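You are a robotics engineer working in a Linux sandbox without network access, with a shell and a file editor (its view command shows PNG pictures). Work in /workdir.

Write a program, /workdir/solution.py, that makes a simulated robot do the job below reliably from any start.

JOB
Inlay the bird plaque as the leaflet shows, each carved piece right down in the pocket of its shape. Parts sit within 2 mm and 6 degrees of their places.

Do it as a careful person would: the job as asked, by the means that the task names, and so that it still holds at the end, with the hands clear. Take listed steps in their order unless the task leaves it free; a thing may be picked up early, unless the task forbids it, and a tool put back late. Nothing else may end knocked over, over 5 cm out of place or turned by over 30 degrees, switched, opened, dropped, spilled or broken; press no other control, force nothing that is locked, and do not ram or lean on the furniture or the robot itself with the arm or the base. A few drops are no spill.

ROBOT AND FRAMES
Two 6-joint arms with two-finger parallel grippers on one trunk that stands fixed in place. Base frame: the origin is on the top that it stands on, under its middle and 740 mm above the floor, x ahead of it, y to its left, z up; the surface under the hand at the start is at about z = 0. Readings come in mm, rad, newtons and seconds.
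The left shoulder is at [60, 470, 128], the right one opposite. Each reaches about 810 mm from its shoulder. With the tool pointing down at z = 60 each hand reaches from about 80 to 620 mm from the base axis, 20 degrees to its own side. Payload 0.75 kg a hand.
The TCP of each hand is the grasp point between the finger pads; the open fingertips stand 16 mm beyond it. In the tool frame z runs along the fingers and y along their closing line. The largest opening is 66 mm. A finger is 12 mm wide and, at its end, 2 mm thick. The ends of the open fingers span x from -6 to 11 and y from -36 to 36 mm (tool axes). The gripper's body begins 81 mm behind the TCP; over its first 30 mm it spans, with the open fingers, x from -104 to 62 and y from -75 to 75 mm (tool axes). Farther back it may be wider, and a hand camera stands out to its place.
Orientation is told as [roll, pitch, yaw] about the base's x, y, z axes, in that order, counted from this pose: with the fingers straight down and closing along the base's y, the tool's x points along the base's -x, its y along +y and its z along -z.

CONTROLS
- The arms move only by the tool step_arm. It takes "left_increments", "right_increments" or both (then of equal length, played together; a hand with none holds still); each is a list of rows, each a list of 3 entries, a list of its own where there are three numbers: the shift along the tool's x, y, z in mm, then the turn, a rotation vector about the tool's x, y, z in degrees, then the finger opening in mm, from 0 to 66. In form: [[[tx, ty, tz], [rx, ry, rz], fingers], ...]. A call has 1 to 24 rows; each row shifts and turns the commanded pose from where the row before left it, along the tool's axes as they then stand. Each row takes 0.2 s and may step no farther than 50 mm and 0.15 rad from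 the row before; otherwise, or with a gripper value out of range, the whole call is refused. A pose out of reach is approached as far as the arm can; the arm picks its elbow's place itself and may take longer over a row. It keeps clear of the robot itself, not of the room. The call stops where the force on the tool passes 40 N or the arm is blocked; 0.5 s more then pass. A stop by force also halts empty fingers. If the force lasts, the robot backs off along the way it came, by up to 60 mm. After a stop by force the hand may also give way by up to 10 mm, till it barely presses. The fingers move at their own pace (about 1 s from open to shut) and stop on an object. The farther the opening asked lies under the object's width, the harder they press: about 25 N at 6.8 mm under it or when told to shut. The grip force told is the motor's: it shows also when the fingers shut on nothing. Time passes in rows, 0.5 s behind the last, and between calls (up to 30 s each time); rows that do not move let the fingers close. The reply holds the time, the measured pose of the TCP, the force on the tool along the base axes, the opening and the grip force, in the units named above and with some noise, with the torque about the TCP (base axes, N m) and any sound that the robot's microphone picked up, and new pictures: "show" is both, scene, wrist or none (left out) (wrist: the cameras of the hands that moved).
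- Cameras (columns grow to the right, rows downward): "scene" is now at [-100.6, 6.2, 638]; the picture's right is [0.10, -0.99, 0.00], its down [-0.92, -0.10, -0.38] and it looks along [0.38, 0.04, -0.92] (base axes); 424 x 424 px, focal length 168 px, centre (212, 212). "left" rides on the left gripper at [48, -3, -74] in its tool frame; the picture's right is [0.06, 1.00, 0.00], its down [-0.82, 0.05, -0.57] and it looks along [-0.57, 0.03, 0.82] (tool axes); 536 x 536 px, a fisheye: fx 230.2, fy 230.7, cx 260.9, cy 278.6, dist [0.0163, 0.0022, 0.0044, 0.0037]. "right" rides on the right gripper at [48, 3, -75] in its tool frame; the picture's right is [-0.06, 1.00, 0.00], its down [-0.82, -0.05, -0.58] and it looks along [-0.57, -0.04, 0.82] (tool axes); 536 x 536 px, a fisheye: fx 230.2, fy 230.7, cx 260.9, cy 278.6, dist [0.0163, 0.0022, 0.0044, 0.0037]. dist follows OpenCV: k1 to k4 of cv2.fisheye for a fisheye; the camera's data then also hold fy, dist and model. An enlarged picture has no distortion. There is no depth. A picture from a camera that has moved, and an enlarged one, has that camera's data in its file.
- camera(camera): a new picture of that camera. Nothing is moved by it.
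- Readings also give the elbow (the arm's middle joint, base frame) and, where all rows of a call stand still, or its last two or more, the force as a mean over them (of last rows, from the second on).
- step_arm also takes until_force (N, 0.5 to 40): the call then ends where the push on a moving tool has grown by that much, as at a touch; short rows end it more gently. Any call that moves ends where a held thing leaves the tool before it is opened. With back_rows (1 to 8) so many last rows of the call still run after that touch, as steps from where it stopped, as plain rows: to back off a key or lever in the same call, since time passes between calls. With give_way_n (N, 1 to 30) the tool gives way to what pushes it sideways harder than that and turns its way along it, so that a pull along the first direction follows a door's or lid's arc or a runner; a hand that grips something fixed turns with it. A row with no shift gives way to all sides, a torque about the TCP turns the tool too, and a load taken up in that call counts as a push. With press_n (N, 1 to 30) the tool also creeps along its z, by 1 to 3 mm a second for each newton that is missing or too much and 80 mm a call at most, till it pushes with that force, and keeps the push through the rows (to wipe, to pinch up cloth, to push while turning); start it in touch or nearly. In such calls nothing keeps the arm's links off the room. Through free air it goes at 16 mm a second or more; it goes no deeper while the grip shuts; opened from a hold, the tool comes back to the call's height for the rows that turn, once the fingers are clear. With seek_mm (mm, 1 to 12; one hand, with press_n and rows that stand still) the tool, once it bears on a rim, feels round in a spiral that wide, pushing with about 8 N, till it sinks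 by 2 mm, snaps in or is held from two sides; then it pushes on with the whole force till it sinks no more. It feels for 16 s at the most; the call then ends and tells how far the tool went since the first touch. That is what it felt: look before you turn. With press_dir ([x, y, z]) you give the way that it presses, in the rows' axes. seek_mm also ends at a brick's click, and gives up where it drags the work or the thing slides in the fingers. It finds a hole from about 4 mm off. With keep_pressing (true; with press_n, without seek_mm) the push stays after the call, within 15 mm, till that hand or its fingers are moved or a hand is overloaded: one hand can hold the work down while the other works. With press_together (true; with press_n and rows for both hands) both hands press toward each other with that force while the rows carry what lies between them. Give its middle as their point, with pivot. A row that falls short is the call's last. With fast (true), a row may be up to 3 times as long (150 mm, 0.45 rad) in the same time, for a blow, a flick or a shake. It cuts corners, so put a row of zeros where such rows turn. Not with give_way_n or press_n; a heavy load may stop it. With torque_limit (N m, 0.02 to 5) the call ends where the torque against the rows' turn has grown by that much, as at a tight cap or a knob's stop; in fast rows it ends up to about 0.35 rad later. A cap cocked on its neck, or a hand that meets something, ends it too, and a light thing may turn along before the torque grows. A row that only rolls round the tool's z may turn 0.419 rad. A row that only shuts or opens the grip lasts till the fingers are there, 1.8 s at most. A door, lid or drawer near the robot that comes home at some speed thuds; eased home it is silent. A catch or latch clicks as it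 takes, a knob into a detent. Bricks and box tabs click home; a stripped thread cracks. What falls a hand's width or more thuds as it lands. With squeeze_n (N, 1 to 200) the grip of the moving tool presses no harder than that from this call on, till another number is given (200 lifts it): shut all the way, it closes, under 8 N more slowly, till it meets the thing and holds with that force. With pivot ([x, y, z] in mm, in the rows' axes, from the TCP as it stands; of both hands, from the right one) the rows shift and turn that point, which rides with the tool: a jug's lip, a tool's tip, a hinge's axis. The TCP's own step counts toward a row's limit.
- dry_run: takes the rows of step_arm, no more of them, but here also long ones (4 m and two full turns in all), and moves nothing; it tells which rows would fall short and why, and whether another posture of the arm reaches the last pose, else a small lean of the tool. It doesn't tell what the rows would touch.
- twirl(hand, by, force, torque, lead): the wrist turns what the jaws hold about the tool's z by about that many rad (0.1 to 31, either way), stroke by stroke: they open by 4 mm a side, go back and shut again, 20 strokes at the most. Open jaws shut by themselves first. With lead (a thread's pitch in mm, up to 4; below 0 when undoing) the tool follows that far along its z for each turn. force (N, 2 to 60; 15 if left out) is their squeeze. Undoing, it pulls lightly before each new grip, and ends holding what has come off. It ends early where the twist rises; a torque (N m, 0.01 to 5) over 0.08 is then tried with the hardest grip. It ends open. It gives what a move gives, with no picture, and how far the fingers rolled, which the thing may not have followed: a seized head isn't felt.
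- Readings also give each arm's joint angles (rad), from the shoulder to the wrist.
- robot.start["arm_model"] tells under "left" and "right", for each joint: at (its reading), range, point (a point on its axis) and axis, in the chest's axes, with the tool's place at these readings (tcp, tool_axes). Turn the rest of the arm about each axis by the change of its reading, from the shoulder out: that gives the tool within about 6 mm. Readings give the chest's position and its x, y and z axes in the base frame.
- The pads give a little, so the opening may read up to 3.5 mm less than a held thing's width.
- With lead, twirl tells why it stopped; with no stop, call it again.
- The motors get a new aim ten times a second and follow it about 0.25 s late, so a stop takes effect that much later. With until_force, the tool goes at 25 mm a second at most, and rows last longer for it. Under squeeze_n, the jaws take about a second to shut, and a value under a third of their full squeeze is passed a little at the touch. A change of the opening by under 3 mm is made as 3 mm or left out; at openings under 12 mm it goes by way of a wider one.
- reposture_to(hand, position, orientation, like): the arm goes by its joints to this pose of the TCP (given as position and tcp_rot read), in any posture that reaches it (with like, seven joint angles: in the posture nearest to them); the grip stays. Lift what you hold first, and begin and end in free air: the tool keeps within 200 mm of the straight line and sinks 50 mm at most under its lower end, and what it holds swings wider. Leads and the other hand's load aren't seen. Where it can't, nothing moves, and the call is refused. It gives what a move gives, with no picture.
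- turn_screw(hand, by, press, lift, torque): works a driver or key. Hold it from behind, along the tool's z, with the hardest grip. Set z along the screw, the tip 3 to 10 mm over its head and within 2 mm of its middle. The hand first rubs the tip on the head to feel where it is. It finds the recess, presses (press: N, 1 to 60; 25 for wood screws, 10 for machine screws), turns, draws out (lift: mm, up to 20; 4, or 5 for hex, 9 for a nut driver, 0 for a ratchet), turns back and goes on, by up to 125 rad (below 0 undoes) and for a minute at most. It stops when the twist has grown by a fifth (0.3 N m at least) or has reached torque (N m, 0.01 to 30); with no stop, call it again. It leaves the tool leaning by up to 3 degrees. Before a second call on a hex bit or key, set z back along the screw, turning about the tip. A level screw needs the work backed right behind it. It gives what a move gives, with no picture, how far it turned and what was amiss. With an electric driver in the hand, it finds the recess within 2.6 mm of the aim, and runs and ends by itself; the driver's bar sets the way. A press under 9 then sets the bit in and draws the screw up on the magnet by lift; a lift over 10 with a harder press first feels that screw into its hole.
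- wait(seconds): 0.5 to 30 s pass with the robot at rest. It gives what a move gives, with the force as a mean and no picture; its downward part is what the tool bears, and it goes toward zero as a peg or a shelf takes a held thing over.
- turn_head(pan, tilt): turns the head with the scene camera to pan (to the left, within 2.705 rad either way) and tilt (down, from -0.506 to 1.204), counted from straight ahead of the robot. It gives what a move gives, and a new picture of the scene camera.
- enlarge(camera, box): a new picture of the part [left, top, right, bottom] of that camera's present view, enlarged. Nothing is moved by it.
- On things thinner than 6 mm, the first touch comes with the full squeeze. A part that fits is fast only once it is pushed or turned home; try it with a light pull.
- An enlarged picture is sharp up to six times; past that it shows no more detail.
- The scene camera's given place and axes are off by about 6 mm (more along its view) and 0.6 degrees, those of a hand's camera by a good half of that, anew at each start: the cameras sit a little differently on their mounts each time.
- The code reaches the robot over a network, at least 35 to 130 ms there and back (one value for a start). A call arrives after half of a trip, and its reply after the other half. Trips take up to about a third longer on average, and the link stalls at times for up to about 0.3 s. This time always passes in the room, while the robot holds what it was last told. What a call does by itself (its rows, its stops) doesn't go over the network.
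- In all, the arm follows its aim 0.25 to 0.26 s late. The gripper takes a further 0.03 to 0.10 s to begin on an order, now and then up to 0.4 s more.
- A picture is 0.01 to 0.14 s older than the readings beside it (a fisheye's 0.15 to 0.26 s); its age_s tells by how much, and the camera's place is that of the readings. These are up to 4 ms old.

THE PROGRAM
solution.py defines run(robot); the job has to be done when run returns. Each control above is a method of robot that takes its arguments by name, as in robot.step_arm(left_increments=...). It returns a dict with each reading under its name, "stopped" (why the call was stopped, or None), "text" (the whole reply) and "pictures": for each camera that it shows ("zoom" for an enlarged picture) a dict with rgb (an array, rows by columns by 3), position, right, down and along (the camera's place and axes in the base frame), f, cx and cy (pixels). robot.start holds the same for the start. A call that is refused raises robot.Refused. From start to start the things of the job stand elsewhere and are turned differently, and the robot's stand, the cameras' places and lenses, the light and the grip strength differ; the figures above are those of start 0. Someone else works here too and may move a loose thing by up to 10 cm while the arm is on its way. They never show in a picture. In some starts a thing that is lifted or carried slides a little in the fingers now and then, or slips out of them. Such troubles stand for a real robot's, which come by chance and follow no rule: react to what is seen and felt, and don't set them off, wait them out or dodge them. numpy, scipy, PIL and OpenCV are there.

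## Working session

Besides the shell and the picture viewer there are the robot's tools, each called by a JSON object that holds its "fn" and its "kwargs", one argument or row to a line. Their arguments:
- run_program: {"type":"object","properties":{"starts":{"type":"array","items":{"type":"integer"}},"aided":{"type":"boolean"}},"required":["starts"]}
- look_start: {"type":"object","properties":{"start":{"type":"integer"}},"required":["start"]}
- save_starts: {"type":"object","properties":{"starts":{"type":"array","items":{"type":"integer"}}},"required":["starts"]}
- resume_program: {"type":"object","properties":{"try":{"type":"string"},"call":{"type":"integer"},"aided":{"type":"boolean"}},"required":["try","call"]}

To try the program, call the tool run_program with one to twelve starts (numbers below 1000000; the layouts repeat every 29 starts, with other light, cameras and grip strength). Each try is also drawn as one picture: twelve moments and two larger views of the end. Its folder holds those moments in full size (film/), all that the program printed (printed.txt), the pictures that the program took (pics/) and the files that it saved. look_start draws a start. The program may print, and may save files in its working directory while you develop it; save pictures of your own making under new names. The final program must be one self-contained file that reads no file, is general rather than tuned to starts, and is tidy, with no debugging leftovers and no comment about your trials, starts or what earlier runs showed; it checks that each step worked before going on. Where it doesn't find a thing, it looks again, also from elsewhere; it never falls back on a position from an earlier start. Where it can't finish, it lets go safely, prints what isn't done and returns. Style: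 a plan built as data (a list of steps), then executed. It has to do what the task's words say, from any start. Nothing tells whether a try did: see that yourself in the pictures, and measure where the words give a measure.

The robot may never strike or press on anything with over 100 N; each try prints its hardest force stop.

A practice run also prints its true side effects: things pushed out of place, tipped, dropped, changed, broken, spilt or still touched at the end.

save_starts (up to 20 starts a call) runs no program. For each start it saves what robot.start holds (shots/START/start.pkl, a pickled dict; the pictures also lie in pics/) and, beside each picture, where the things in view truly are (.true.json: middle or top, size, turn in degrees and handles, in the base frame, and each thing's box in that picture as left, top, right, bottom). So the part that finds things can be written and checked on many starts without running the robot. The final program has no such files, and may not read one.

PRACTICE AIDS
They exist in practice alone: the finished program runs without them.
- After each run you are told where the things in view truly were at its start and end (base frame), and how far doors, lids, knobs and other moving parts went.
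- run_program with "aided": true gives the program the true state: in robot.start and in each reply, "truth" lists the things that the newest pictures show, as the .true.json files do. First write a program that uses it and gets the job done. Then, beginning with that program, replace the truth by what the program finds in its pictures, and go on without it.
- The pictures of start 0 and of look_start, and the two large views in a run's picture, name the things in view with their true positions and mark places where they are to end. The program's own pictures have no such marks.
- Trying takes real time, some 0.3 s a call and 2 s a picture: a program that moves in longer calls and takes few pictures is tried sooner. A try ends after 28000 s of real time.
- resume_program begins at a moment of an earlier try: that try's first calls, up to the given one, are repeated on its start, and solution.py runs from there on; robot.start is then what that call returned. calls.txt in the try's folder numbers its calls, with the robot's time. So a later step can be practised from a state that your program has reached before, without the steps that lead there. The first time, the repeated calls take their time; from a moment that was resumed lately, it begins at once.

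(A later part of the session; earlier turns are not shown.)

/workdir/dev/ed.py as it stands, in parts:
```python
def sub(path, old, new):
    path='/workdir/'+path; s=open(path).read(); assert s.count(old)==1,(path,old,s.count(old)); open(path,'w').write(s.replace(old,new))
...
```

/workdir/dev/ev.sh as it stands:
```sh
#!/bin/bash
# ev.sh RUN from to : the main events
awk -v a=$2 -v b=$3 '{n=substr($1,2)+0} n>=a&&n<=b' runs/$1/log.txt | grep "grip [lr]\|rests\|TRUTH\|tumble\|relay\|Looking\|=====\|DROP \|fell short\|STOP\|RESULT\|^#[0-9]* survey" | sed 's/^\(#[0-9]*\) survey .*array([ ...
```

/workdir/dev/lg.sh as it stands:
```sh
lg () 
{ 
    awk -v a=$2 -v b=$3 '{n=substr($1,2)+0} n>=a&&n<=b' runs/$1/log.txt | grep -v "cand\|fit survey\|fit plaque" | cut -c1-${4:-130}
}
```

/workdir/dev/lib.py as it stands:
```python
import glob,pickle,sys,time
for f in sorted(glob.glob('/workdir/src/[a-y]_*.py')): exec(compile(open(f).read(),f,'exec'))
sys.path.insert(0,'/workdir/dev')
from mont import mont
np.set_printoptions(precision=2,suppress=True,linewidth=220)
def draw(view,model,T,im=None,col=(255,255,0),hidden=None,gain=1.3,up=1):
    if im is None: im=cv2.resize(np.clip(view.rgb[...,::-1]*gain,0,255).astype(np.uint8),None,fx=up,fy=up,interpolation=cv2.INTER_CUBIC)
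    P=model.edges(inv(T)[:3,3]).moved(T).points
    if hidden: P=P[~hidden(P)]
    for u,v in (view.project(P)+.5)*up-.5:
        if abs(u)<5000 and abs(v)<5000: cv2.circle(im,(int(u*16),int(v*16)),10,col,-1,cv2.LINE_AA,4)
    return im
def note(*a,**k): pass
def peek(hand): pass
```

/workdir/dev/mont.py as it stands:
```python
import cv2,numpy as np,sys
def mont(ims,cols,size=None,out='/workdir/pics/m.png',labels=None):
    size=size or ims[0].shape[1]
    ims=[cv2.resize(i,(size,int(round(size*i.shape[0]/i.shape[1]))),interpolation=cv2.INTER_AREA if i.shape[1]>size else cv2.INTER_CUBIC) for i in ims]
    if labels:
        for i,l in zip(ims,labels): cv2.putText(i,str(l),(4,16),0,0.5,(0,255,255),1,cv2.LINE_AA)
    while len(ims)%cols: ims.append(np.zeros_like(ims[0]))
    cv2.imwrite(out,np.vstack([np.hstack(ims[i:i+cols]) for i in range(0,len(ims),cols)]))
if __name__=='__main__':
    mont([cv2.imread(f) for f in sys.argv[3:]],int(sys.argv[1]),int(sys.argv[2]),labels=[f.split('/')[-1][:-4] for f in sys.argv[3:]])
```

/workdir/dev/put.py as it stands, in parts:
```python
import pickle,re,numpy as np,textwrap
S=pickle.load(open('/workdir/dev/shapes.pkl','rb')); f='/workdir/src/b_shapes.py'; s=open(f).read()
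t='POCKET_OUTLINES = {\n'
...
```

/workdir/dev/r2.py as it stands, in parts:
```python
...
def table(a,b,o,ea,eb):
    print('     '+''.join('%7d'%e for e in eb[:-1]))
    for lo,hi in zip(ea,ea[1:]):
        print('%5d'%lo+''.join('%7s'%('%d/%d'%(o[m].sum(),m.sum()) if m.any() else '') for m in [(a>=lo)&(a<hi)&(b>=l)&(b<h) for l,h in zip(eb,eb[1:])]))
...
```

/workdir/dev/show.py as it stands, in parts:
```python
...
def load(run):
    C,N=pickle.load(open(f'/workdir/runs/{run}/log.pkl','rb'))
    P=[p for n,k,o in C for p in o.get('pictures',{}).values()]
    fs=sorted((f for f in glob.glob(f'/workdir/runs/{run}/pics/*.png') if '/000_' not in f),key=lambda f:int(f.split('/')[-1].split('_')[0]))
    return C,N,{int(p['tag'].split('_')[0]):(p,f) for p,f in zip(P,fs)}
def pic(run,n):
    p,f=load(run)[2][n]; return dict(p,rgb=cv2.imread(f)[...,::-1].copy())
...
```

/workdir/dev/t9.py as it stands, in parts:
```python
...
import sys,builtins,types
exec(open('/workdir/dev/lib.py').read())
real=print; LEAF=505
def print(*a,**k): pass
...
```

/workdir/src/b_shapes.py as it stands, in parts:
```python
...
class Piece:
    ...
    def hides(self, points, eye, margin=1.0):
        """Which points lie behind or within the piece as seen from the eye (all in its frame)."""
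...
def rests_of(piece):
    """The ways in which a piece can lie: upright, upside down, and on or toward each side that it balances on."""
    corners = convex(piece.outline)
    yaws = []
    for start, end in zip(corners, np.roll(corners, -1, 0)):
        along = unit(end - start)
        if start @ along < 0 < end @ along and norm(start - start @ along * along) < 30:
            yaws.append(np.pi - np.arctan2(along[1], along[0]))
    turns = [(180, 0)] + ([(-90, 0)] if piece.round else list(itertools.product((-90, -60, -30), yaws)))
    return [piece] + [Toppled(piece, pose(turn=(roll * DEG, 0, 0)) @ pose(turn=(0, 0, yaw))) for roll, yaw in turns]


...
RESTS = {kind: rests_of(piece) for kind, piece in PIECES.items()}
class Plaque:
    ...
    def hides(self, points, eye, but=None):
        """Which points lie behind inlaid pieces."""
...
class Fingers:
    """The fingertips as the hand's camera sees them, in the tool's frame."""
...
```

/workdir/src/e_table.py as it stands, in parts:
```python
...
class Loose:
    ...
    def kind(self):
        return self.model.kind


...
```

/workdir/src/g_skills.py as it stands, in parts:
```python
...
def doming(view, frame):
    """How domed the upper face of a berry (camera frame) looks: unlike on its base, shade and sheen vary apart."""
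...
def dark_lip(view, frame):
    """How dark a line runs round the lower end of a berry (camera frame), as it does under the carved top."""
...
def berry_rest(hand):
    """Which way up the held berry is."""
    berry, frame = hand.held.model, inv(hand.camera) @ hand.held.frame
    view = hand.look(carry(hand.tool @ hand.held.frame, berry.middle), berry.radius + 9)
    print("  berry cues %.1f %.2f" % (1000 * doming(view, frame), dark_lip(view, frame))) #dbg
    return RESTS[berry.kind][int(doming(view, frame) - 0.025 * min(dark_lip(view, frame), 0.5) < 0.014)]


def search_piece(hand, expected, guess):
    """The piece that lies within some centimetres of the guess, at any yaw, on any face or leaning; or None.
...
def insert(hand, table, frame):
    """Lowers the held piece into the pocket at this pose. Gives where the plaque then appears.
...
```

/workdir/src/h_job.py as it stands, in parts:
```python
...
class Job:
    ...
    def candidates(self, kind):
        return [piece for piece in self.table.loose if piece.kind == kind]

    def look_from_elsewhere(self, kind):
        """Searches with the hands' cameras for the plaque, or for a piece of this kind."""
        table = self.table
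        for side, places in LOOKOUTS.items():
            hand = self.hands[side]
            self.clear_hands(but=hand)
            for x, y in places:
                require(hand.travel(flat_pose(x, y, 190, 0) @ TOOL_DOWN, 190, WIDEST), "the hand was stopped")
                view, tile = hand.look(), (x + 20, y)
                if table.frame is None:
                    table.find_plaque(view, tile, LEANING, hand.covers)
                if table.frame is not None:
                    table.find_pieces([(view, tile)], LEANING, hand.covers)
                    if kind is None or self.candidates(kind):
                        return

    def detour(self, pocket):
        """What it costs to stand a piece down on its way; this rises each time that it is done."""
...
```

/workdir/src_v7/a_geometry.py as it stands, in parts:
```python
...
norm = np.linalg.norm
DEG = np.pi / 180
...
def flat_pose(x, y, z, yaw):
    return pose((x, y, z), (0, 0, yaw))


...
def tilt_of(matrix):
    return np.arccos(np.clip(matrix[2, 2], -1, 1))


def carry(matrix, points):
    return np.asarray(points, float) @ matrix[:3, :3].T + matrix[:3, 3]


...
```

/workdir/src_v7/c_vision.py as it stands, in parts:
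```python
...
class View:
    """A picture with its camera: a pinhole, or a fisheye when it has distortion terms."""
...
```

```bash
cd /workdir && cp -r src src_v8 && python3 - <<'E'
import sys; sys.path.insert(0,'dev')
from ed import sub
sub('src/b_shapes.py','''    turns = [(180, 0)] + ([(-90, 0)] if piece.round else list(itertools.product((-90, -60, -30), yaws)))
''','''    turns = [(180, 0), *itertools.product((-90, -60, -30), [0] if piece.round else yaws)]
''')
E
cat > dev/t12.py <<'E'
import sys; sys.path.insert(0,'/workdir/dev')
exec(open('/workdir/dev/lib.py').read())
import show as SH, types
def show(T): return ''
class H:
    def __init__(s,run,k,n):
        s.run,s.k,s.n=run,k,n; s.h=n['hand']
    def look(s,*a):
        v=View(SH.pic(s.run,s.k)); v.pose=s.n['cam']; s.v=v; return v
    def covers(s,P): return Fingers(s.h['width']).hides(carry(s.h['camera'],P),s.h['camera'][:3,3])
LAST=[]
def note(what,view,model,fit,hidden=None,hand=None): LAST[:]=[view,model,fit,hidden]
ims=[];labs=[]
C,N,_=SH.load('033_start3')
for n in N:
    k=int(n['tag'].split('_')[0])
    if k in (267,275,286) and n['what'].startswith('search'):
        for yaw in (0,90,180,270):
            t=time.time()
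            f=search_piece(H('033_start3',k,n),RESTS['berry'][2],flat_pose(413,-6,24,yaw*DEG))
            view,model,fit,hidden=LAST
            print(k,yaw,RESTS['berry'].index(model),'%.2f'%fit.support,None if f is None else (RESTS['berry'].index(f.model),f.frame[:3,3].round(),round(tilt_of(f.frame@f.model.rest)/DEG)),'%.1fs'%(time.time()-t))
        ims.append(draw(view,model,fit.pose,hidden=hidden,up=2)); labs.append(str(k))
mont(ims,3,500,labels=labs)
E
python3 dev/t12.py | grep -v rests
```

```text
267 0 3 0.94 (2, array([414.,  -6.,  24.]), 57) 0.4s
267 90 3 0.94 (2, array([414.,  -6.,  24.]), 57) 0.4s
267 180 3 0.94 (2, array([414.,  -6.,  24.]), 57) 0.4s
267 270 3 0.94 (2, array([414.,  -6.,  24.]), 57) 0.4s
275 0 3 0.91 (2, array([412.,  -5.,  22.]), 57) 0.4s
275 90 3 0.91 (2, array([412.,  -5.,  22.]), 57) 0.4s
275 180 3 0.91 (2, array([412.,  -5.,  22.]), 57) 0.4s
275 270 3 0.91 (2, array([412.,  -5.,  22.]), 57) 0.4s
286 0 3 0.88 (2, array([413.,  -5.,  23.]), 57) 0.4s
286 90 3 0.88 (2, array([413.,  -5.,  23.]), 57) 0.4s
286 180 3 0.88 (2, array([413.,  -5.,  23.]), 57) 0.4s
286 270 3 0.88 (2, array([413.,  -5.,  23.]), 57) 0.4s
```

```bash
cd /workdir && python3 - <<'E'
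import sys; sys.path.insert(0,'dev')
from ed import sub
sub('src/h_job.py','''        """Searches with the hands' cameras for the plaque, or for a piece of this kind."""
''','''        """Searches with the hands' cameras for the plaque, or for a piece of this kind.

        If nothing shows, the sightings that had been given up get another chance.
        """
''')
sub('src/h_job.py','''                    if kind is None or self.candidates(kind):
                        return
''','''                    if kind is None or self.candidates(kind):
                        return
        table.mistaken.clear()
''')
E
cat dev/t6.py | head -30; (time python3 dev/t6.py) 2>&1 | tail -8; dev/build.sh dev/x_berry.py
```

```text
"""first survey of every recorded run"""
exec(open('/workdir/dev/lib.py').read())
import builtins, json, os
def print(*a,**k): pass
def load(f): return dict(json.load(open(f)),rgb=cv2.imread(f[:-5]+'.png')[...,::-1].copy())
def work(run):
    cv2.setNumThreads(1); t0=time.time()
    fs=sorted(glob.glob(run+'/pics/*_zoom.json'),key=lambda f:int(f.split('/')[-1].split('_')[0]))
    fs=[f for f in fs[:30] if json.load(open(f))['position'][2]>550][:3]
    if len(fs)<3: return None
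    class Rb:
        start={'pictures':{'scene':load(run+'/pics/000_scene.json')}}; it=iter(fs)
        def enlarge(self,**k): return {'pictures':{'zoom':load(next(self.it))}}
    T=Table(Rb()); T.survey(False)
    odd=[(p.kind,RESTS[p.kind].index(p.model),p.frame[:3,3].round().tolist(),round(float(p.merit),2)) for p in T.loose if not p.model.upright or abs(p.frame[2,3]-TRAY_FLOOR)>.1]
    return run[14:],dict(T.missing()),odd,{k:min([float(p.merit) for p in T.loose if p.kind==k]+[9]) for k in PIECES},time.time()-t0
if __name__=='__main__':
    import multiprocessing as mp
    R=mp.Pool(2).map(work,sorted(r for r in glob.glob('/workdir/runs/0*_start*') if r[14:17]>='015'),2)
    R=[r for r in R if r]
    builtins.print(len(R),'runs, time %.1f'%np.mean([r[4] for r in R]))
    for r in R:
        if r[1] or r[2]: builtins.print(*r[:3])
    for k in PIECES: builtins.print(k,np.percentile([r[3][k] for r in R],[0,10,50,100]))
branch [0.29 0.33 0.44 0.51]
long leaf [0.36 0.43 0.47 0.51]
short leaf [0.28 0.4  0.43 0.47]
berry [0.29 0.39 0.47 0.52]

real	3m3.362s
user	5m55.094s
sys	0m1.900s
```

{"fn": "run_program", "kwargs": {
  "starts": [3,7,10,21],
  "aided": true
}}

```text
start 3: the program ran to its end; ended at 433 s after 337 calls; force stops 0; side effects: none; picture: runs/034_start3/film.png
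truly, at the start (base frame, mm): walnut plaque middle [350.0, 6.0, 12.0], turned 86.0 degrees; bird body middle [401.0, 350.0, 16.0], turned -102.0 degrees; bird wing middle [411.0, 245.0, 15.0], turned -65.0 degrees; bird tail middle [325.0, 234.0, 16.0], turned -125.0 degrees; branch middle [282.0, 351.0, 15.0], turned -80.0 degrees; long leaf middle [401.0, -187.0, 15.0], turned -90.0 degrees; long leaf middle [400.0, -264.0, 15.0], turned -105.0 degrees; long leaf middle [400.0, -340.0, 15.0], turned -150.0 degrees; short leaf middle [296.0, -188.0, 15.0], turned -120.0 degrees; short leaf middle [296.0, -263.0, 15.0], turned -80.0 degrees; short leaf middle [296.0, -338.0, 15.0], turned -25.0 degrees; berry middle [127.0, 275.0, 9.0], turned -151.0 degrees; berry middle [260.0, 215.0, 15.0], turned -90.0 degrees; leaf tray middle [355.0, -265.0, 8.0], turned -90.0 degrees; bird tray middle [355.0, 305.0, 8.0], turned -90.0 degrees; leaflet middle [609.0, 37.0, 133.0], turned -90.0 degrees
truly, at the end (base frame, mm): walnut plaque middle [350.0, 6.0, 12.0], turned 86.0 degrees; bird body middle [401.0, 350.0, 16.0], turned -102.0 degrees; bird wing middle [411.0, 245.0, 15.0], turned -65.0 degrees; bird tail middle [325.0, 234.0, 16.0], turned -125.0 degrees; branch middle [282.0, 351.0, 15.0], turned -80.0 degrees; long leaf middle [401.0, -187.0, 15.0], turned -90.0 degrees; long leaf middle [400.0, -264.0, 15.0], turned -105.0 degrees; long leaf middle [400.0, -340.0, 15.0], turned -150.0 degrees; short leaf middle [296.0, -188.0, 15.0], turned -120.0 degrees; short leaf middle [296.0, -263.0, 15.0], turned -80.0 degrees; short leaf middle [296.0, -338.0, 15.0], turned -25.0 degrees; berry middle [427.0, -11.0, 27.0], turned 21.0 degrees; berry middle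 [273.0, 32.0, 27.0], turned 148.0 degrees; bird tray middle [355.0, 305.0, 8.0], turned -90.0 degrees; leaf tray middle [355.0, -265.0, 8.0], turned -90.0 degrees; duster middle [321.0, -521.0, 19.0], its own corners [[269.0, -541.0, 7.0], [227.0, -470.0, 1.0], [316.0, -547.0, 44.0], [369.0, -599.0, 1.0]], 21% lying open
#337 Not done: body, wing, tail, branch, left long leaf, upper long leaf, lower long leaf, upper short leaf, right short leaf, lower short leaf

start 7: the program ran to its end; ended at 482 s after 351 calls; force stops 0; side effects: none; picture: runs/034_start7/film.png
truly, at the start (base frame, mm): walnut plaque middle [364.0, 37.0, 12.0], turned -91.0 degrees; bird body middle [397.0, 355.0, 16.0], turned -101.0 degrees; bird wing middle [409.0, 251.0, 15.0], turned -64.0 degrees; bird tail middle [323.0, 238.0, 16.0], turned -124.0 degrees; branch middle [278.0, 354.0, 15.0], turned -79.0 degrees; long leaf middle [401.0, -187.0, 15.0], turned -90.0 degrees; long leaf middle [400.0, -263.0, 15.0], turned -105.0 degrees; long leaf middle [400.0, -340.0, 15.0], turned -150.0 degrees; short leaf middle [296.0, -188.0, 15.0], turned -120.0 degrees; short leaf middle [296.0, -263.0, 15.0], turned -80.0 degrees; short leaf middle [296.0, -338.0, 15.0], turned -25.0 degrees; berry middle [221.0, 325.0, 15.0], turned -103.0 degrees; berry middle [258.0, 218.0, 15.0], turned -89.0 degrees; leaf tray middle [355.0, -265.0, 8.0], turned -90.0 degrees; bird tray middle [352.0, 310.0, 8.0], turned -89.0 degrees; leaflet middle [615.0, 59.0, 133.0], turned -88.0 degrees
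truly, at the end (base frame, mm): walnut plaque middle [364.0, 37.0, 12.0], turned -91.0 degrees; bird body middle [393.0, 356.0, 16.0], turned -101.0 degrees; bird wing middle [405.0, 252.0, 15.0], turned -64.0 degrees; bird tail middle [318.0, 239.0, 16.0], turned -124.0 degrees; branch middle [273.0, 355.0, 15.0], turned -79.0 degrees; long leaf middle [401.0, -187.0, 15.0], turned -90.0 degrees; long leaf middle [400.0, -263.0, 15.0], turned -105.0 degrees; long leaf middle [400.0, -340.0, 15.0], turned -150.0 degrees; short leaf middle [296.0, -188.0, 15.0], turned -120.0 degrees; short leaf middle [296.0, -263.0, 15.0], turned -80.0 degrees; short leaf middle [296.0, -338.0, 15.0], turned -25.0 degrees; berry middle [441.0, 16.0, 27.0], turned 15.0 degrees; berry middle [287.0, 51.0, 27.0], turned 102.0 degrees; bird tray middle [347.0, 311.0, 8.0], turned -89.0 degrees; leaf tray middle [355.0, -265.0, 8.0], turned -90.0 degrees; duster middle [321.0, -521.0, 19.0], its own corners [[269.0, -541.0, 7.0], [227.0, -470.0, 1.0], [317.0, -547.0, 44.0], [369.0, -599.0, 1.0]], 21% lying open
#351 Not done: body, wing, tail, branch, left long leaf, upper long leaf, lower long leaf, upper short leaf, right short leaf, lower short leaf

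start 10: the program ran to its end; ended at 368 s after 309 calls; force stops 0; side effects: none; picture: runs/034_start10/film.png
truly, at the start (base frame, mm): walnut plaque middle [295.0, 16.0, 12.0], turned 23.0 degrees; bird body middle [401.0, 350.0, 16.0], turned -102.0 degrees; bird wing middle [411.0, 246.0, 15.0], turned -65.0 degrees; bird tail middle [325.0, 234.0, 16.0], turned -125.0 degrees; branch middle [281.0, 351.0, 15.0], turned -80.0 degrees; long leaf middle [401.0, -187.0, 15.0], turned -90.0 degrees; long leaf middle [400.0, -263.0, 15.0], turned -105.0 degrees; long leaf middle [400.0, -340.0, 15.0], turned -150.0 degrees; short leaf middle [296.0, -188.0, 15.0], turned -120.0 degrees; short leaf middle [296.0, -263.0, 15.0], turned -80.0 degrees; short leaf middle [296.0, -338.0, 15.0], turned -25.0 degrees; berry middle [237.0, 352.0, 15.0], turned 146.0 degrees; berry middle [260.0, 215.0, 15.0], turned -90.0 degrees; leaf tray middle [355.0, -265.0, 8.0], turned -90.0 degrees; bird tray middle [355.0, 305.0, 8.0], turned -90.0 degrees; leaflet middle [607.0, 29.0, 133.0], turned -91.0 degrees
truly, at the end (base frame, mm): walnut plaque middle [295.0, 16.0, 12.0], turned 23.0 degrees; bird body middle [401.0, 350.0, 16.0], turned -102.0 degrees; bird wing middle [411.0, 246.0, 15.0], turned -65.0 degrees; bird tail middle [325.0, 234.0, 16.0], turned -125.0 degrees; branch middle [281.0, 351.0, 15.0], turned -80.0 degrees; long leaf middle [401.0, -187.0, 15.0], turned -90.0 degrees; long leaf middle [400.0, -263.0, 15.0], turned -105.0 degrees; long leaf middle [400.0, -340.0, 15.0], turned -150.0 degrees; short leaf middle [296.0, -188.0, 15.0], turned -120.0 degrees; short leaf middle [296.0, -263.0, 15.0], turned -80.0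 degrees; short leaf middle [296.0, -338.0, 15.0], turned -25.0 degrees; berry middle [282.0, 96.0, 27.0], turned 122.0 degrees; berry middle [315.0, -61.0, 27.0], turned 23.0 degrees; bird tray middle [355.0, 305.0, 8.0], turned -90.0 degrees; leaf tray middle [355.0, -265.0, 8.0], turned -90.0 degrees; duster middle [321.0, -521.0, 19.0], its own corners [[269.0, -541.0, 7.0], [227.0, -470.0, 1.0], [317.0, -547.0, 44.0], [369.0, -599.0, 1.0]], 21% lying open
#309 Not done: body, wing, tail, branch, left long leaf, upper long leaf, lower long leaf, upper short leaf, right short leaf, lower short leaf

start 21: the program ran to its end; ended at 775 s after 544 calls; force stops 0; side effects: none; picture: runs/034_start21/film.png
truly, at the start (base frame, mm): walnut plaque middle [293.0, 30.0, 12.0], turned -107.0 degrees; bird body middle [401.0, 350.0, 16.0], turned -102.0 degrees; bird wing middle [411.0, 245.0, 15.0], turned -65.0 degrees; bird tail middle [325.0, 234.0, 16.0], turned -125.0 degrees; branch middle [282.0, 351.0, 15.0], turned -80.0 degrees; long leaf middle [401.0, -187.0, 15.0], turned -90.0 degrees; long leaf middle [400.0, -264.0, 15.0], turned -105.0 degrees; long leaf middle [400.0, -340.0, 15.0], turned -150.0 degrees; short leaf middle [296.0, -188.0, 15.0], turned -120.0 degrees; short leaf middle [296.0, -263.0, 15.0], turned -80.0 degrees; short leaf middle [296.0, -338.0, 15.0], turned -25.0 degrees; berry middle [225.0, 382.0, 15.0], turned -90.0 degrees; berry middle [260.0, 215.0, 15.0], turned -90.0 degrees; leaf tray middle [355.0, -265.0, 8.0], turned -90.0 degrees; bird tray middle [355.0, 305.0, 8.0], turned -90.0 degrees; leaflet middle [616.0, 26.0, 133.0], turned -90.0 degrees
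truly, at the end (base frame, mm): walnut plaque middle [292.0, 31.0, 12.0], turned -107.0 degrees; bird body middle [384.0, 345.0, 16.0], turned -102.0 degrees; bird wing middle [394.0, 241.0, 15.0], turned -65.0 degrees; bird tail middle [307.0, 229.0, 16.0], turned -125.0 degrees; branch middle [264.0, 346.0, 15.0], turned -80.0 degrees; long leaf middle [395.0, -196.0, 15.0], turned -89.0 degrees; long leaf middle [396.0, -272.0, 15.0], turned -104.0 degrees; long leaf middle [397.0, -348.0, 15.0], turned -149.0 degrees; short leaf middle [290.0, -199.0, 15.0], turned -119.0 degrees; short leaf middle [292.0, -274.0, 15.0], turned -79.0 degrees; short leaf middle [293.0, -349.0, 15.0], turned -24.0 degrees; berry middle [361.0, -10.0, 27.0], turned 118.0 degrees; berry middle [220.0, 65.0, 27.0], turned 51.0 degrees; bird tray middle [337.0, 300.0, 8.0], turned -90.0 degrees; leaf tray middle [351.0, -275.0, 8.0], turned -89.0 degrees; duster middle [321.0, -521.0, 19.0], its own corners [[269.0, -541.0, 7.0], [227.0, -470.0, 1.0], [316.0, -547.0, 44.0], [369.0, -599.0, 1.0]], 21% lying open
#544 Not done: body, wing, tail, branch, left long leaf, upper long leaf, lower long leaf, upper short leaf, right short leaf, lower short leaf
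```

```bash
cd /workdir && dev/ev.sh 034_start21 0 600 130 | grep -v survey; python3 - <<'E'
import pickle
C,N=pickle.load(open('/workdir/runs/034_start21/log.pkl','rb'))
last={}
for i,(n,k,o) in enumerate(C):
    for t in o.get('truth',[]):
        if 'tray' in t['name'] or 'plaque' in t['name']:
            c=tuple(t['centre'])
            if t['name'] in last and max(abs(a-b) for a,b in zip(c,last[t['name']]))>1: print(i+1,t['name'],last[t['name']],c)
            last[t['name']]=c
E
```

```text
#0 ===== left
#19 ===== right
#33 ===== upper berry
#33  grip left 0.2 10 width 18 at [257. 222.   6.] berry 0
#37   rests 0 -> 0 tilt 1
#37   TRUTH [(7, 0, [260.0, 215.0, 15.0])] 
#51 DROP berry
#51 Looking again: DROPPED berry.
#56  grip left 1.9 20 width 18 at [223. 389.   6.] berry 0
#59   rests 0 -> 0 tilt 1
#59   TRUTH [(8, 0, [225.0, 382.0, 15.0])] 
#72 DROP berry
#72 Looking again: DROPPED berry.
#77  grip right 9.7 0 width 24 at [349.  -8.  24.] berry 4
#79   rests 4 -> 2 tilt 38
#79   TRUTH [(12, 53, [360.0, -13.0, 30.0])] 
#79  grip left 23.0 10 width 17 at [354.  -8.  21.] berry 2
#83   rests 2 -> 2 tilt 39
#83   TRUTH [(10, 53, [360.0, -13.0, 30.0])] 
#95   tumble cost 3.4
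#95  tumble [150. 210.   7.]
#108  grip left 0.5 10 width 18 at [136. 204.   0.] berry 0
#111   rests 0 -> 0 tilt 1
#111   TRUTH [(6, 0, [141.0, 201.0, 9.0])] 
#124 DROP berry
#124 Looking again: DROPPED berry.
#129  grip right 0.2 10 width 18 at [353.   2.  24.] berry 0
#131   rests 0 -> 2 tilt 34
#131   TRUTH [(6, 89, [357.0, -3.0, 33.0])] 
#131  grip right 14.0 0 width 18 at [355.   7.  27.] berry 2
#133   rests 2 -> 2 tilt 43
#133   TRUTH [(10, 89, [357.0, -3.0, 33.0])] 
#137 Looking again: the berry is not where it was.
#142  grip right 0.2 10 width 18 at [353.   1.  24.] berry 0
#144   rests 0 -> 2 tilt 26
#144   TRUTH [(6, 89, [357.0, -3.0, 33.0])] 
#144  grip right 11.0 0 width 17 at [353.   5.  24.] berry 2
#146   rests 2 -> 2 tilt 3
#146   TRUTH [(9, 89, [357.0, -3.0, 33.0])] 
#146  grip right 8.9 10 width 17 at [351.   3.  24.] berry 2
#148   rests 2 -> 2 tilt 0
#148   TRUTH [(8, 89, [357.0, -3.0, 33.0])] 
#162   tumble cost 3.8
#162  tumble [ 150. -210.    7.]
#174  grip right 0.4 10 width 18 at [ 136. -204.    0.] berry 0
#177   rests 0 -> 0 tilt 1
#177   TRUTH [(13, 0, [144.0, -214.0, 9.0])] 
#217 RESULT upper berry [0.13 0.13 0.82 | 0.1 -0.0 -0.0] 0.91 t 318.4
#217 ===== lower berry
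#217  grip right 2.0 20 width 18 at [ 360. -117.    0.] berry 0
#219   rests 0 -> 2 tilt 1
#219   TRUTH [(7, 90, [364.0, -123.0, 9.0])] 
#219  grip right 23.1 10 width 17 at [ 358. -117.   -1.] berry 2
#221   rests 2 -> 2 tilt 3
#221   TRUTH [(8, 90, [364.0, -123.0, 9.0])] 
#229 Looking again: the hand was stopped at the berry.
#234  grip right 0.6 10 width 18 at [ 360. -118.    0.] berry 0
#236   rests 0 -> 2 tilt 2
#236   TRUTH [(6, 90, [364.0, -123.0, 9.0])] 
#236  grip right 27.6 10 width 18 at [ 359. -118.    0.] berry 2
#238   rests 2 -> 2 tilt 0
#238   TRUTH [(7, 90, [364.0, -123.0, 9.0])] 
#246 Looking again: the hand was stopped at the berry.
#251  grip right 0.2 10 width 18 at [ 359. -120.    0.] berry 0
#253   rests 0 -> 2 tilt 1
#253   TRUTH [(6, 90, [363.0, -125.0, 9.0])] 
#253  grip right 22.4 30 width 17 at [ 357. -120.    0.] berry 2
#256   rests 2 -> 2 tilt 1
#256   TRUTH [(8, 90, [363.0, -125.0, 9.0])] 
#265   tumble cost 4.3
#265  tumble [ 150. -210.    7.]
#280  grip right 0.5 10 width 18 at [ 140. -199.    0.] berry 0
#283   rests 0 -> 0 tilt 0
#283   TRUTH [(10, 180, [144.0, -208.0, 9.0])] 
#294   tumble cost 2.8
#294  tumble [ 120. -210.    7.]
#307  grip right 8.2 0 width 17 at [ 122. -196.    0.] berry 2
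#310   rests 2 -> 2 tilt 1
#310   TRUTH [(11, 90, [124.0, -206.0, 9.0])] 
#319   tumble cost 3.7
#319  tumble [ 150. -210.    7.]
#330  grip right 0.5 10 width 18 at [ 139. -199.    0.] berry 0
#332   rests 0 -> 0 tilt 1
#332   TRUTH [(13, 0, [146.0, -211.0, 9.0])] 
#345 DROP berry
#345 Looking again: DROPPED berry.
#350  grip left -0.4 0 width 18 at [216.  65.  24.] berry 0
#352   rests 0 -> 0 tilt 0
#352   TRUTH [(8, 0, [220.0, 58.0, 33.0])] 
#366 DROP berry
#366 Looking again: DROPPED berry.
#371  grip left -0.4 0 width 18 at [215.  71.  24.] berry 0
#373   rests 0 -> 2 tilt 30
#373   TRUTH [(9, 61, [220.0, 64.0, 30.0])] 
#373  grip left 14.3 0 width 18 at [213.  69.  23.] berry 2
#375   rests 2 -> 2 tilt 30
#375   TRUTH [(9, 61, [220.0, 64.0, 30.0])] 
#386   tumble cost 60
#386  relay [120.  40.   0.]
#400  grip left 24.2 0 width 17 at [120.  40.   0.] berry 2
#402   rests 2 -> 2 tilt 1
#402   TRUTH [(9, 90, [125.0, 32.0, 9.0])] 
#413   tumble cost 2.9
#413  tumble [150. 210.   7.]
#424  grip left -0.4 0 width 18 at [139. 199.   0.] berry 0
#426   rests 0 -> 0 tilt 0
#426   TRUTH [(7, 0, [141.0, 193.0, 9.0])] 
#438 DROP berry
#438 Looking again: DROPPED berry.
#443  grip left 24.0 0 width 24 at [260.  82.  24.] berry 3
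#445   rests 3 -> 2 tilt 30
#445   TRUTH [(9, 120, [267.0, 76.0, 31.0])] 
#445  grip left 31.1 10 width 18 at [268.  82.  24.] berry 2
#447   rests 2 -> 2 tilt 31
#447   TRUTH [(6, 120, [267.0, 76.0, 31.0])] 
#450 Looking again: the berry is not where it was.
#456  grip left 24.0 0 width 24 at [261.  82.  24.] berry 3
#458   rests 3 -> 2 tilt 30
#458   TRUTH [(9, 120, [267.0, 76.0, 31.0])] 
#458  grip left 29.1 0 width 17 at [266.  83.  24.] berry 2
#460   rests 2 -> 2 tilt 31
#460   TRUTH [(6, 120, [267.0, 76.0, 31.0])] 
#474   tumble cost 3.9
#474  tumble [270. 270.  13.]
#486  grip left -0.4 0 width 18 at [257. 262.   6.] berry 0
#488   rests 0 -> 0 tilt 0
#488   TRUTH [(17, 180, [242.0, 254.0, 15.0])] 
#538 RESULT lower berry [0.37 -0.06 0.84 | 0.6 0.4 -0.0] 0.86 t 768.5
#538 ===== True
#544 ===== upper berry
#544 ===== lower berry
230 leaf tray (355.0, -265.0, 8.0) (354.0, -267.0, 8.0)
247 leaf tray (354.0, -267.0, 8.0) (351.0, -275.0, 8.0)
483 bird tray (355.0, 305.0, 8.0) (352.0, 304.0, 8.0)
484 bird tray (352.0, 304.0, 8.0) (338.0, 301.0, 8.0)
```

```bash
cd /workdir && . dev/lg.sh; lg 034_start21 474 540 | grep -v lower; python3 - <<'E'
import pickle,glob
for r in sorted(glob.glob('/workdir/runs/03[34]_start*')):
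    C,N=pickle.load(open(r+'/log.pkl','rb'))
    for n,k,o in C[::-1]:
        b=[t for t in o.get('truth',[]) if t['name']=='berry']
        if len(b)==2: print(r[14:],[(t['centre'],t['tilt']) for t in b]); break
E
```

```text
#474   fit refit berry 474_zoom 0.74 38
#474   held berry 0.74 moved [-3.91 0.12 1.61 | -2.2 25.7 -0.8] width 17.3 16.8
#474   tumble cost 3.9
#474  tumble [270. 270.  13.]
#480   touch [-0.81 1.55 -1.11 | -0.1 -0.3 -0.4] [ 0.2 -0.8  1.9]
#486  grip left -0.4 0 width 18 at [257. 262.   6.] berry 0
#488   fit search berry 488_zoom 0.90 51
#488   rests 0 -> 0 [0.9, 0.89, 0, 0, 0] tilt 0
#488   TRUTH [(17, 180, [242.0, 254.0, 15.0])] 
#488   seen berry [-6.41 -18.00 0.95 | -0.2 -0.0 -0.0]
#491   fit refit berry 491_zoom 0.86 56
#491   over grip [0.89 0.01 1.99 | 0.1 0.1 0.1]
#494   at grip [0.46 -0.98 0.08 | -0.0 0.2 0.2]
#497   fit refit berry 497_zoom 0.75 39
#497   held berry 0.75 moved [0.29 0.22 -0.18 | -0.1 0.8 -0.0] width 16.9 18.0
#498   berry cues 31.0 0.57
#500   fit refit berry 500_zoom 0.68 34
#500   held berry 0.68 moved [-0.05 0.13 0.21 | 0.7 -0.2 -0.0] width 16.9 18.0
#501   plaque seen [-0.63 -0.93 0.04 | -0.2 -0.2 0.3]
#506   fit refit berry 506_zoom 0.69 36
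#506   held berry 0.69 moved [-0.04 -0.21 0.25 | -0.6 -0.9 -0.0] width 16.9 18.0
#538   fit refit berry 538_zoom 0.86 32
#538 ===== True
033_start10 [([282.0, 96.0, 27.0], 0), ([315.0, -60.0, 27.0], 0)]
033_start3 [([273.0, 32.0, 27.0], 0), ([426.0, -9.0, 30.0], 58)]
033_start7 [([285.0, 51.0, 27.0], 0), ([440.0, 14.0, 27.0], 0)]
034_start10 [([282.0, 96.0, 27.0], 0), ([315.0, -61.0, 27.0], 0)]
034_start21 [([361.0, -10.0, 27.0], 0), ([220.0, 65.0, 27.0], 180)]
034_start3 [([427.0, -11.0, 27.0], 0), ([273.0, 32.0, 27.0], 0)]
034_start7 [([441.0, 16.0, 27.0], 0), ([287.0, 51.0, 27.0], 0)]
```

```bash
cd /workdir && cat dev/b3.py | head -50; python3 dev/show.py 4 400 034_start21 498p 488p 538p 295p 294p 293p 118p 117p 2>&1 | tail -2; grep -h "berry cues" runs/034_start21/log.txt
```

```text
exec(open('/workdir/dev/lib.py').read())
B=pickle.load(open('/workdir/dev/berries2.pkl','rb'))
def lipped(view, frame):
    foot=PIECES["berry"].foot
    foot=foot[foot.facing(inv(frame)[:3,3])>0.1].moved(frame)
    if len(foot)<5: return np.nan
    scale=view.focal[0]/norm(frame[:3,3])
    across=view.project(foot.points)[:,None]+scale*np.arange(-1.5,1.51,0.05)[:,None]*view.normals(foot)[:,None]
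    red=np.log(3+view.sample(across)[...,0])
    depth=np.minimum(red[:,:-20],red[:,20:])-red[:,10:-10]
    return np.median(depth.max(1))
for b in B:
    v=View(b['pic']); b['d']=doming(v,b['pose']); b['l']=lipped(v,b['pose']); b['ang']=np.degrees(np.arccos(unit(inv(b['pose'])[:3,3])[2]))
for what,held in (('search berry',False),('refit berry',False),('refit berry',True)):
    for up in (True,False):
        a=np.array([b['l'] for b in B if (b['what'],b['held'],b['up'])==(what,held,up)])
        print(what,'held',held,'up',up,len(a),'nan',np.isnan(a).sum(),np.nanpercentile(a,[0,5,25,50,75,95,100]))
print(sorted((round(b['ang']),round(float(b['l']),2),round(1000*b['d'])) for b in B if b['held'] and not b['up']))
print(sorted((round(1000*b['d']),round(b['ang']),round(float(b['l']),2)) for b in B if b['held'] and b['up'])[:25])
        ~~~~~~~~~~~~^^^
KeyError: 295
#49   berry cues 62.8 0.02
#70   berry cues 66.0 0.01
#122   berry cues 40.2 0.04
#187   berry cues 55.3 0.02
#294   berry cues 19.3 0.83
#343   berry cues 48.3 0.02
#364   berry cues 43.4 0.04
#436   berry cues 45.5 0.03
#498   berry cues 31.0 0.57
```

```bash
cd /workdir && python3 dev/show.py 4 400 034_start21 498p 294p 436p 122p; python3 - <<'E'
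import pickle,glob,re,os
rows=[]
for r in sorted(glob.glob('/workdir/runs/0*_start*')):
    if not os.path.exists(r+'/log.txt'): continue
    L=[l for l in open(r+'/log.txt') if 'berry cues' in l]
    if not L: continue
    try: C,N=pickle.load(open(r+'/log.pkl','rb'))
    except Exception: continue
    for l in L:
        k=int(l.split()[0][1:]); d,lip=map(float,l.split()[-2:])
        o=C[k-1][2]; t=[x for x in o.get('truth',[]) if x['name']=='berry']
        tilt=None
        if t:
            side=C[k-1][1]['camera']; import numpy as np
            p=np.array(o['pictures']['zoom']['position'])
            tilt=min(t,key=lambda x:np.linalg.norm(np.array(x['centre'])-p))['tilt']
        rows.append((r[14:],k,d,lip,tilt))
up=[x for x in rows if x[4] is not None and x[4]<45]; dn=[x for x in rows if x[4] is not None and x[4]>135]; un=[x for x in rows if x[4] is None]
print(len(up),len(dn),len(un))
print('DOWN',[(x[2],x[3]) for x in dn])
print('UP lip',sorted([(x[3],x[2]) for x in up])[-12:]); print('UP dome',sorted([(x[2],x[3]) for x in up])[:12])
print('UN lip',sorted([(x[3],x[2]) for x in un])[-12:]); print('UN dome',sorted([(x[2],x[3]) for x in un])[:12])
print([x for x in rows if x[4] is not None and 45<=x[4]<=135])
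E
python3 dev/b3.py
```

```text
105 12 26
DOWN [(15.6, 0.65), (19.9, 0.69), (16.4, 0.81), (16.5, 0.8), (20.0, 0.85), (9.1, 0.76), (6.0, 0.53), (21.4, 0.33), (10.4, 0.83), (19.3, 0.83), (31.0, 0.57), (8.6, 0.82)]
UP lip [(0.05, 48.2), (0.05, 49.4), (0.05, 49.6), (0.05, 80.0), (0.05, 80.7), (0.05, 83.3), (0.06, 38.7), (0.06, 40.1), (0.06, 41.0), (0.06, 44.2), (0.07, 24.1), (0.08, 62.8)]
UP dome [(14.9, 0.02), (16.2, 0.05), (16.9, 0.03), (18.1, 0.03), (18.3, 0.02), (19.6, 0.03), (24.1, 0.07), (25.0, 0.03), (25.4, 0.02), (27.3, 0.02), (27.5, 0.02), (28.7, 0.02)]
UN lip [(0.02, 43.9), (0.02, 47.8), (0.02, 62.7), (0.02, 63.7), (0.02, 64.0), (0.02, 72.4), (0.02, 79.7), (0.03, 47.3), (0.03, 55.9), (0.04, 58.0), (0.06, 31.8), (0.06, 38.3)]
UN dome [(30.2, 0.02), (31.8, 0.06), (32.6, 0.02), (32.7, 0.02), (33.2, 0.01), (37.4, 0.01), (38.3, 0.06), (40.8, 0.0), (41.3, 0.02), (43.9, 0.02), (44.1, 0.01), (46.2, 0.01)]
[]
search berry held False up True 121 nan 29 [-0.02  0.    0.01  0.02  0.03  0.08  0.16]
search berry held False up False 18 nan 0 [-0.03 -0.01  0.11  0.14  0.19  0.22  0.22]
refit berry held False up True 180 nan 27 [-0.02 -0.01  0.02  0.05  0.08  0.25  0.33]
refit berry held False up False 21 nan 0 [-0.01 -0.01  0.02  0.31  0.51  0.68  0.7 ]
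refit berry held True up True 282 nan 60 [-0.    0.01  0.02  0.03  0.05  0.18  0.63]
refit berry held True up False 33 nan 1 [0.3  0.32 0.41 0.57 0.62 0.87 1.01]
[(8, nan, 31), (24, 0.32, 8), (24, 0.61, 18), (24, 0.85, 19), (25, 0.34, 9), (25, 0.36, 7), (25, 0.39, 8), (25, 0.6, 15), (25, 0.84, 15), (26, 0.52, 16), (26, 0.61, 18), (26, 0.64, 16), (27, 0.68, 21), (33, 0.39, 17), (33, 0.5, 15), (34, 0.55, 14), (34, 0.58, 12), (34, 0.58, 16), (34, 0.59, 14), (39, 0.31, 17), (39, 0.56, 10), (39, 0.56, 12), (40, 0.42, 14), (40, 0.53, 20), (40, 0.6, 13), (41, 0.3, 8), (41, 0.59, 9), (42, 0.65, 10), (42, 0.76, 17), (43, 0.35, 17), (43, 0.54, 4), (43, 0.9, 11), (44, 1.01, 7)]
[(17, 6, nan), (20, 5, nan), (21, 25, 0.03), (21, 25, 0.03), (22, 14, 0.43), (23, 13, 0.03), (24, 5, nan), (24, 15, 0.03), (24, 15, 0.04), (24, 42, 0.02), (25, 14, 0.01), (26, 7, nan), (26, 8, nan), (27, 3, nan), (27, 15, 0.03), (27, 24, 0.04), (27, 42, 0.0), (28, 5, nan), (28, 5, nan), (28, 6, nan), (28, 6, nan), (28, 6, nan), (28, 14, 0.04), (28, 14, 0.05), (28, 15, 0.02)]
```

View /workdir/pics/m.png

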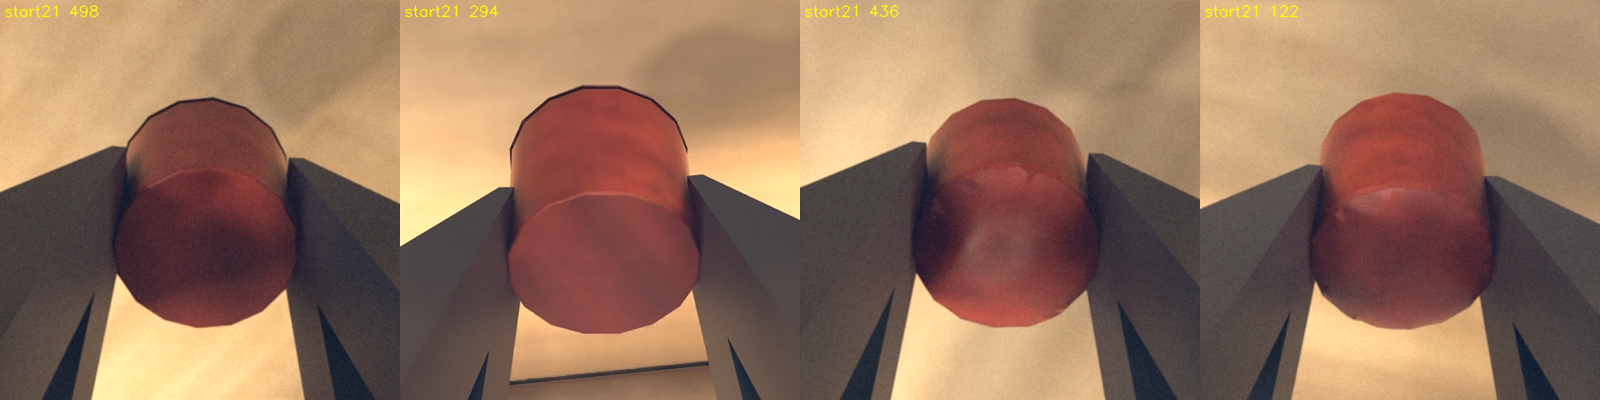

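```bash
cd /workdir && cat > dev/b4.py <<'E'
exec(open('/workdir/dev/lib.py').read())
B=pickle.load(open('/workdir/dev/berries2.pkl','rb'))
R=[]
for b in B:
    if b['held']:
        v=View(b['pic']); R.append((doming(v,b['pose']),dark_lip(v,b['pose']),b['up'],b.get('run'),b.get('tag')))
old=lambda d,l: d-0.025*min(l,.5)<0.014
new=lambda d,l: d<0.013+0.08*np.clip(l-0.1,0,0.35)
for f in (old,new):
    print([(round(1000*d),round(float(l),2),up,r,t) for d,l,up,r,t in R if f(d,l)==up])
print(sorted((round(float(l),2),round(1000*d)) for d,l,up,*_ in R if up and l>0.1))
E
python3 dev/b4.py
```

```text
[(22, 0.43, True, '023_start59', None), (31, 0.0, False, '027_start1', None)]
[(22, 0.43, True, '023_start59', None), (29, 0.36, True, '026_start115', None), (31, 0.0, False, '027_start1', None), (35, 0.63, True, '027_start10', None), (35, 0.41, True, '027_start16', None)]
[(0.1, 50), (0.11, 38), (0.11, 39), (0.11, 68), (0.12, 37), (0.12, 62), (0.13, 34), (0.13, 58), (0.13, 76), (0.14, 50), (0.14, 67), (0.18, 41), (0.18, 57), (0.19, 46), (0.2, 52), (0.21, 38), (0.22, 45), (0.29, 43), (0.33, 57), (0.36, 29), (0.41, 35), (0.41, 42), (0.43, 22), (0.63, 35)]
```

```bash
cd /workdir && python3 - <<'E'
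import sys; sys.path.insert(0,'dev')
from ed import sub
sub('src/g_skills.py','''    return RESTS[berry.kind][int(doming(view, frame) - 0.025 * min(dark_lip(view, frame), 0.5) < 0.014)]
''','''    upturned = doming(view, frame) < 0.013 + 0.08 * np.clip(dark_lip(view, frame) - 0.1, 0, 0.35)
    return RESTS[berry.kind][int(upturned)]
''')
E
dev/final.sh; awk 'length>120' solution.py | wc -l; python3 -m pyflakes solution.py 2>&1 | head; grep -n "print(" solution.py; grep -n -i "trial\|start [0-9]\|debug\|open(\|TODO\|earlier run" solution.py; cp solution.py final_v3.py; rm -rf src_v8; cp -r src src_v8; diff final_v2.py final_v3.py | wc -l
```

```text
1899 solution.py
0
python3.13: No module named pyflakes
841:                print(f"The {self.side} hand fell short: {reply['stopped'] or 'out of reach'}.")
987:def footprint(frame, model):
1032:        return all(depth_inside(footprint(*known), middle)[0] < -3 for known in self.lookalikes(piece.kind))
1105:        grounds = [(footprint(tray, Tray), TRAY_FLOOR) for tray in self.trays]
1107:            grounds.append((footprint(self.frame, Plaque), PLAQUE_HEIGHT))
1108:            grounds += [(footprint(self.frame @ frame, PIECES[kind_of(pocket)]),
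1127:        rim = along_sides(footprint(pose(shift) @ frame, model), 3)[0]
1133:        return depth_inside(footprint(self.frame, Plaque), frame[None, :2, 3])[0] > -margin
1155:                room[low] = np.minimum(room[low], -depth_inside(footprint(frame, model), points[low]))
1157:            to_rim = np.abs(depth_inside(footprint(tray, Tray), points) - 2.5) - 3
1812:            gap = -depth_inside(footprint(goal, PIECES[kind]), footprint(piece.frame, piece.model)).max()
1893:                print(f"Looking again: {trouble}.")
1899:    print("Not done: " + ", ".join(missing) if missing else "Done: every piece is inlaid.")
115
```

```bash
cd /workdir && python3 - <<'E'
import ast,re,collections
src=open('solution.py').read(); t=ast.parse(src)
names=collections.Counter(re.findall(r'[A-Za-z_]\w*',src))
defs=set()
for n in ast.walk(t):
    if isinstance(n,(ast.FunctionDef,ast.ClassDef)): defs.add(n.name)
    if isinstance(n,ast.Name) and isinstance(n.ctx,ast.Store): defs.add(n.id)
    if isinstance(n,ast.Attribute) and isinstance(n.ctx,ast.Store): defs.add(n.attr)
    if isinstance(n,(ast.Import,ast.ImportFrom)): defs|={a.asname or a.name for a in n.names}
print('once:',[d for d in defs if names[d]<2])
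for f in ast.walk(t):
    if isinstance(f,ast.FunctionDef):
        st={n.id for n in ast.walk(f) if isinstance(n,ast.Name) and isinstance(n.ctx,ast.Store)}|{a.arg for a in f.args.args}
        ld={n.id for n in ast.walk(f) if isinstance(n,ast.Name) and isinstance(n.ctx,ast.Load)}
        u=st-ld-{'_','self'}
        if u: print(f.name,u)
E
diff final_v2.py final_v3.py
```

```text
once: ['__len__', '__getitem__']
edges {'eye'}
edges {'eye'}
156d155
< LEAFLET_FOOT = 500.0
324c323
<     turns = [(180, 0)] + ([(-90, 0)] if piece.round else list(itertools.product((-90, -60, -30), yaws)))
---
>     turns = [(180, 0), *itertools.product((-90, -60, -30), [0] if piece.round else yaws)]
969a969,973
> def leans(frame, model):
>     """Whether a piece at this pose plainly does not lie flat."""
>     return not model.round and (abs(np.arcsin(frame[2, 1])) if model.on_side else tilt_of(frame)) > 12 * DEG
> 
> 
972,973c976
<     lean = abs(np.arcsin(frame[2, 1])) if model.on_side else tilt_of(frame)
<     share = min(1, steepest / tilt_of(frame)) if lean > 12 * DEG and not PIECES[model.kind].round else 0
---
>     share = min(1, steepest / tilt_of(frame)) if leans(frame, model) else 0
989c992
<     """The plaque, the trays and the loose pieces as they were last seen.
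---
>     """The plaque, the trays, the leaflet and the loose pieces as they were last seen.
999c1002
<         self.frame = None
---
>         self.frame = self.leaflet = None
1010a1014
>         self.leaflet = self.find_leaflet(views[1])
1066a1071,1078
>     @staticmethod
>     def find_leaflet(view):
>         """How far ahead the table is clear: up to where the wood gives way to the leaflet's paper."""
>         overhead = Overhead(view, (400, 20, 0), 200, 2)
>         pale = overhead.colour[..., 1] - overhead.colour[..., 0]
>         paper = overhead.seen & (pale > np.median(pale[overhead.seen]) + 0.3)
>         return overhead.place((np.append(paper.mean(0) > 0.5, True).argmax(), 0))[0, 0]
> 
1082c1094
<             for spot, model in itertools.product(spots[spots[:, 0] < LEAFLET_FOOT + 18], models):
---
>             for spot, model in itertools.product(spots[spots[:, 0] < self.leaflet - 6], models):
1117c1129,1130
<         return pose(shift) @ frame if model.on_side and bare and norm(shift) < 20 else frame
---
>         flat = model.on_side and not leans(frame, model)
>         return pose(shift) @ frame if flat and bare and norm(shift) < 20 else frame
1220c1233
< def strain(side, tool, spare=1.0, headroom=22.0):
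---
> def strain(table, side, tool, spare=1.0, headroom=22.0):
1227c1240
<     leaflet = (LEAFLET_FOOT + 0.35 * corners[:, 2] - corners[:, 0]).min()
---
>     leaflet = (table.leaflet - 18 + 0.35 * corners[:, 2] - corners[:, 0]).min()
1258c1271
<         cost = strain(side, tool, spare)
---
>         cost = strain(table, side, tool, spare)
1278,1279c1291,1292
<     leans = [tilt] + [lean * DEG for lean in (30, 20, 10, 0) if lean * DEG < tilt - 5 * DEG]
<     for side, grip, lean in itertools.product(SIDES, grips_of(model), leans):
---
>     eased = [lean * DEG for lean in (30, 20, 10, 0) if lean * DEG < tilt - 5 * DEG]
>     for side, grip, lean in itertools.product(SIDES, grips_of(model), [tilt] + eased):
1301c1314
<             cost, frame = best_stop(table, side, model, flat_pose(*spot[:2], 0, yaw), grip, RELEASE_GAP)
---
>             cost, frame = best_stop(table, side, model, flat_pose(*spot[:2], 0, yaw), grip, RELEASE_GAP, spare=0.4)
1330c1343
<     cramp += [strain(side, pose(spot + (0, 0, 25)) @ TOOL_DOWN, 3.0) for spot in spots]
---
>     cramp += [strain(table, side, pose(spot + (0, 0, 25)) @ TOOL_DOWN, 3.0) for spot in spots]
1338c1351
<         cost = cramp[index] + strain(side, tool, headroom=-30) + np.exp(-carry(tool, (0, 0, -WRIST))[0] / 40)
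---
>         cost = cramp[index] + strain(table, side, tool, headroom=-30) + np.exp((WRIST * tool[0, 2] - tool[0, 3]) / 40)
1342c1355
<             cost += 0.3 * strain(side, pose(-40 * unit(tool[:3, 2] * (1, 1, 0))) @ tool, headroom=-30)
---
>             cost += 0.3 * strain(table, side, pose(-40 * unit(tool[:3, 2] * (1, 1, 0))) @ tool, headroom=-30)
1421c1434,1435
<     return RESTS[berry.kind][int(doming(view, frame) - 0.025 * min(dark_lip(view, frame), 0.5) < 0.014)]
---
>     upturned = doming(view, frame) < 0.013 + 0.08 * np.clip(dark_lip(view, frame) - 0.1, 0, 0.35)
>     return RESTS[berry.kind][int(upturned)]
1616c1630,1633
<     """Lowers the held piece into the pocket at this pose. Gives where the plaque then appears."""
---
>     """Lowers the held piece into the pocket at this pose. Gives where the plaque then appears.
> 
>     Should something be in the way, it must be found again: so sightings there are no longer distrusted.
>     """
1617a1635
>     table.mistaken = [miss for miss in table.mistaken if apart(miss.frame, frame, 0) > 40]
1623c1641
<         require(strain(hand.side, frame @ inv(held.frame), spare=0) < np.inf, f"the {held.kind} has slid too far")
---
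>         require(strain(table, hand.side, frame @ inv(held.frame), 0) < np.inf, f"the {held.kind} has slid too far")
1767c1785,1788
<         """Searches with the hands' cameras for the plaque, or for a piece of this kind."""
---
>         """Searches with the hands' cameras for the plaque, or for a piece of this kind.
> 
>         If nothing shows, the sightings that had been given up get another chance.
>         """
1780a1802
>         table.mistaken.clear()
1845d1866
<             self.relays[pocket] += 1
1847c1868,1871
<             require(aside, f"there is no place to stand the {held.kind}")
---
>             if not aside:
>                 held.planned.failures += 3
>                 raise Trouble(f"there is no place to stand the {held.kind}")
>             self.relays[pocket] += 1
```

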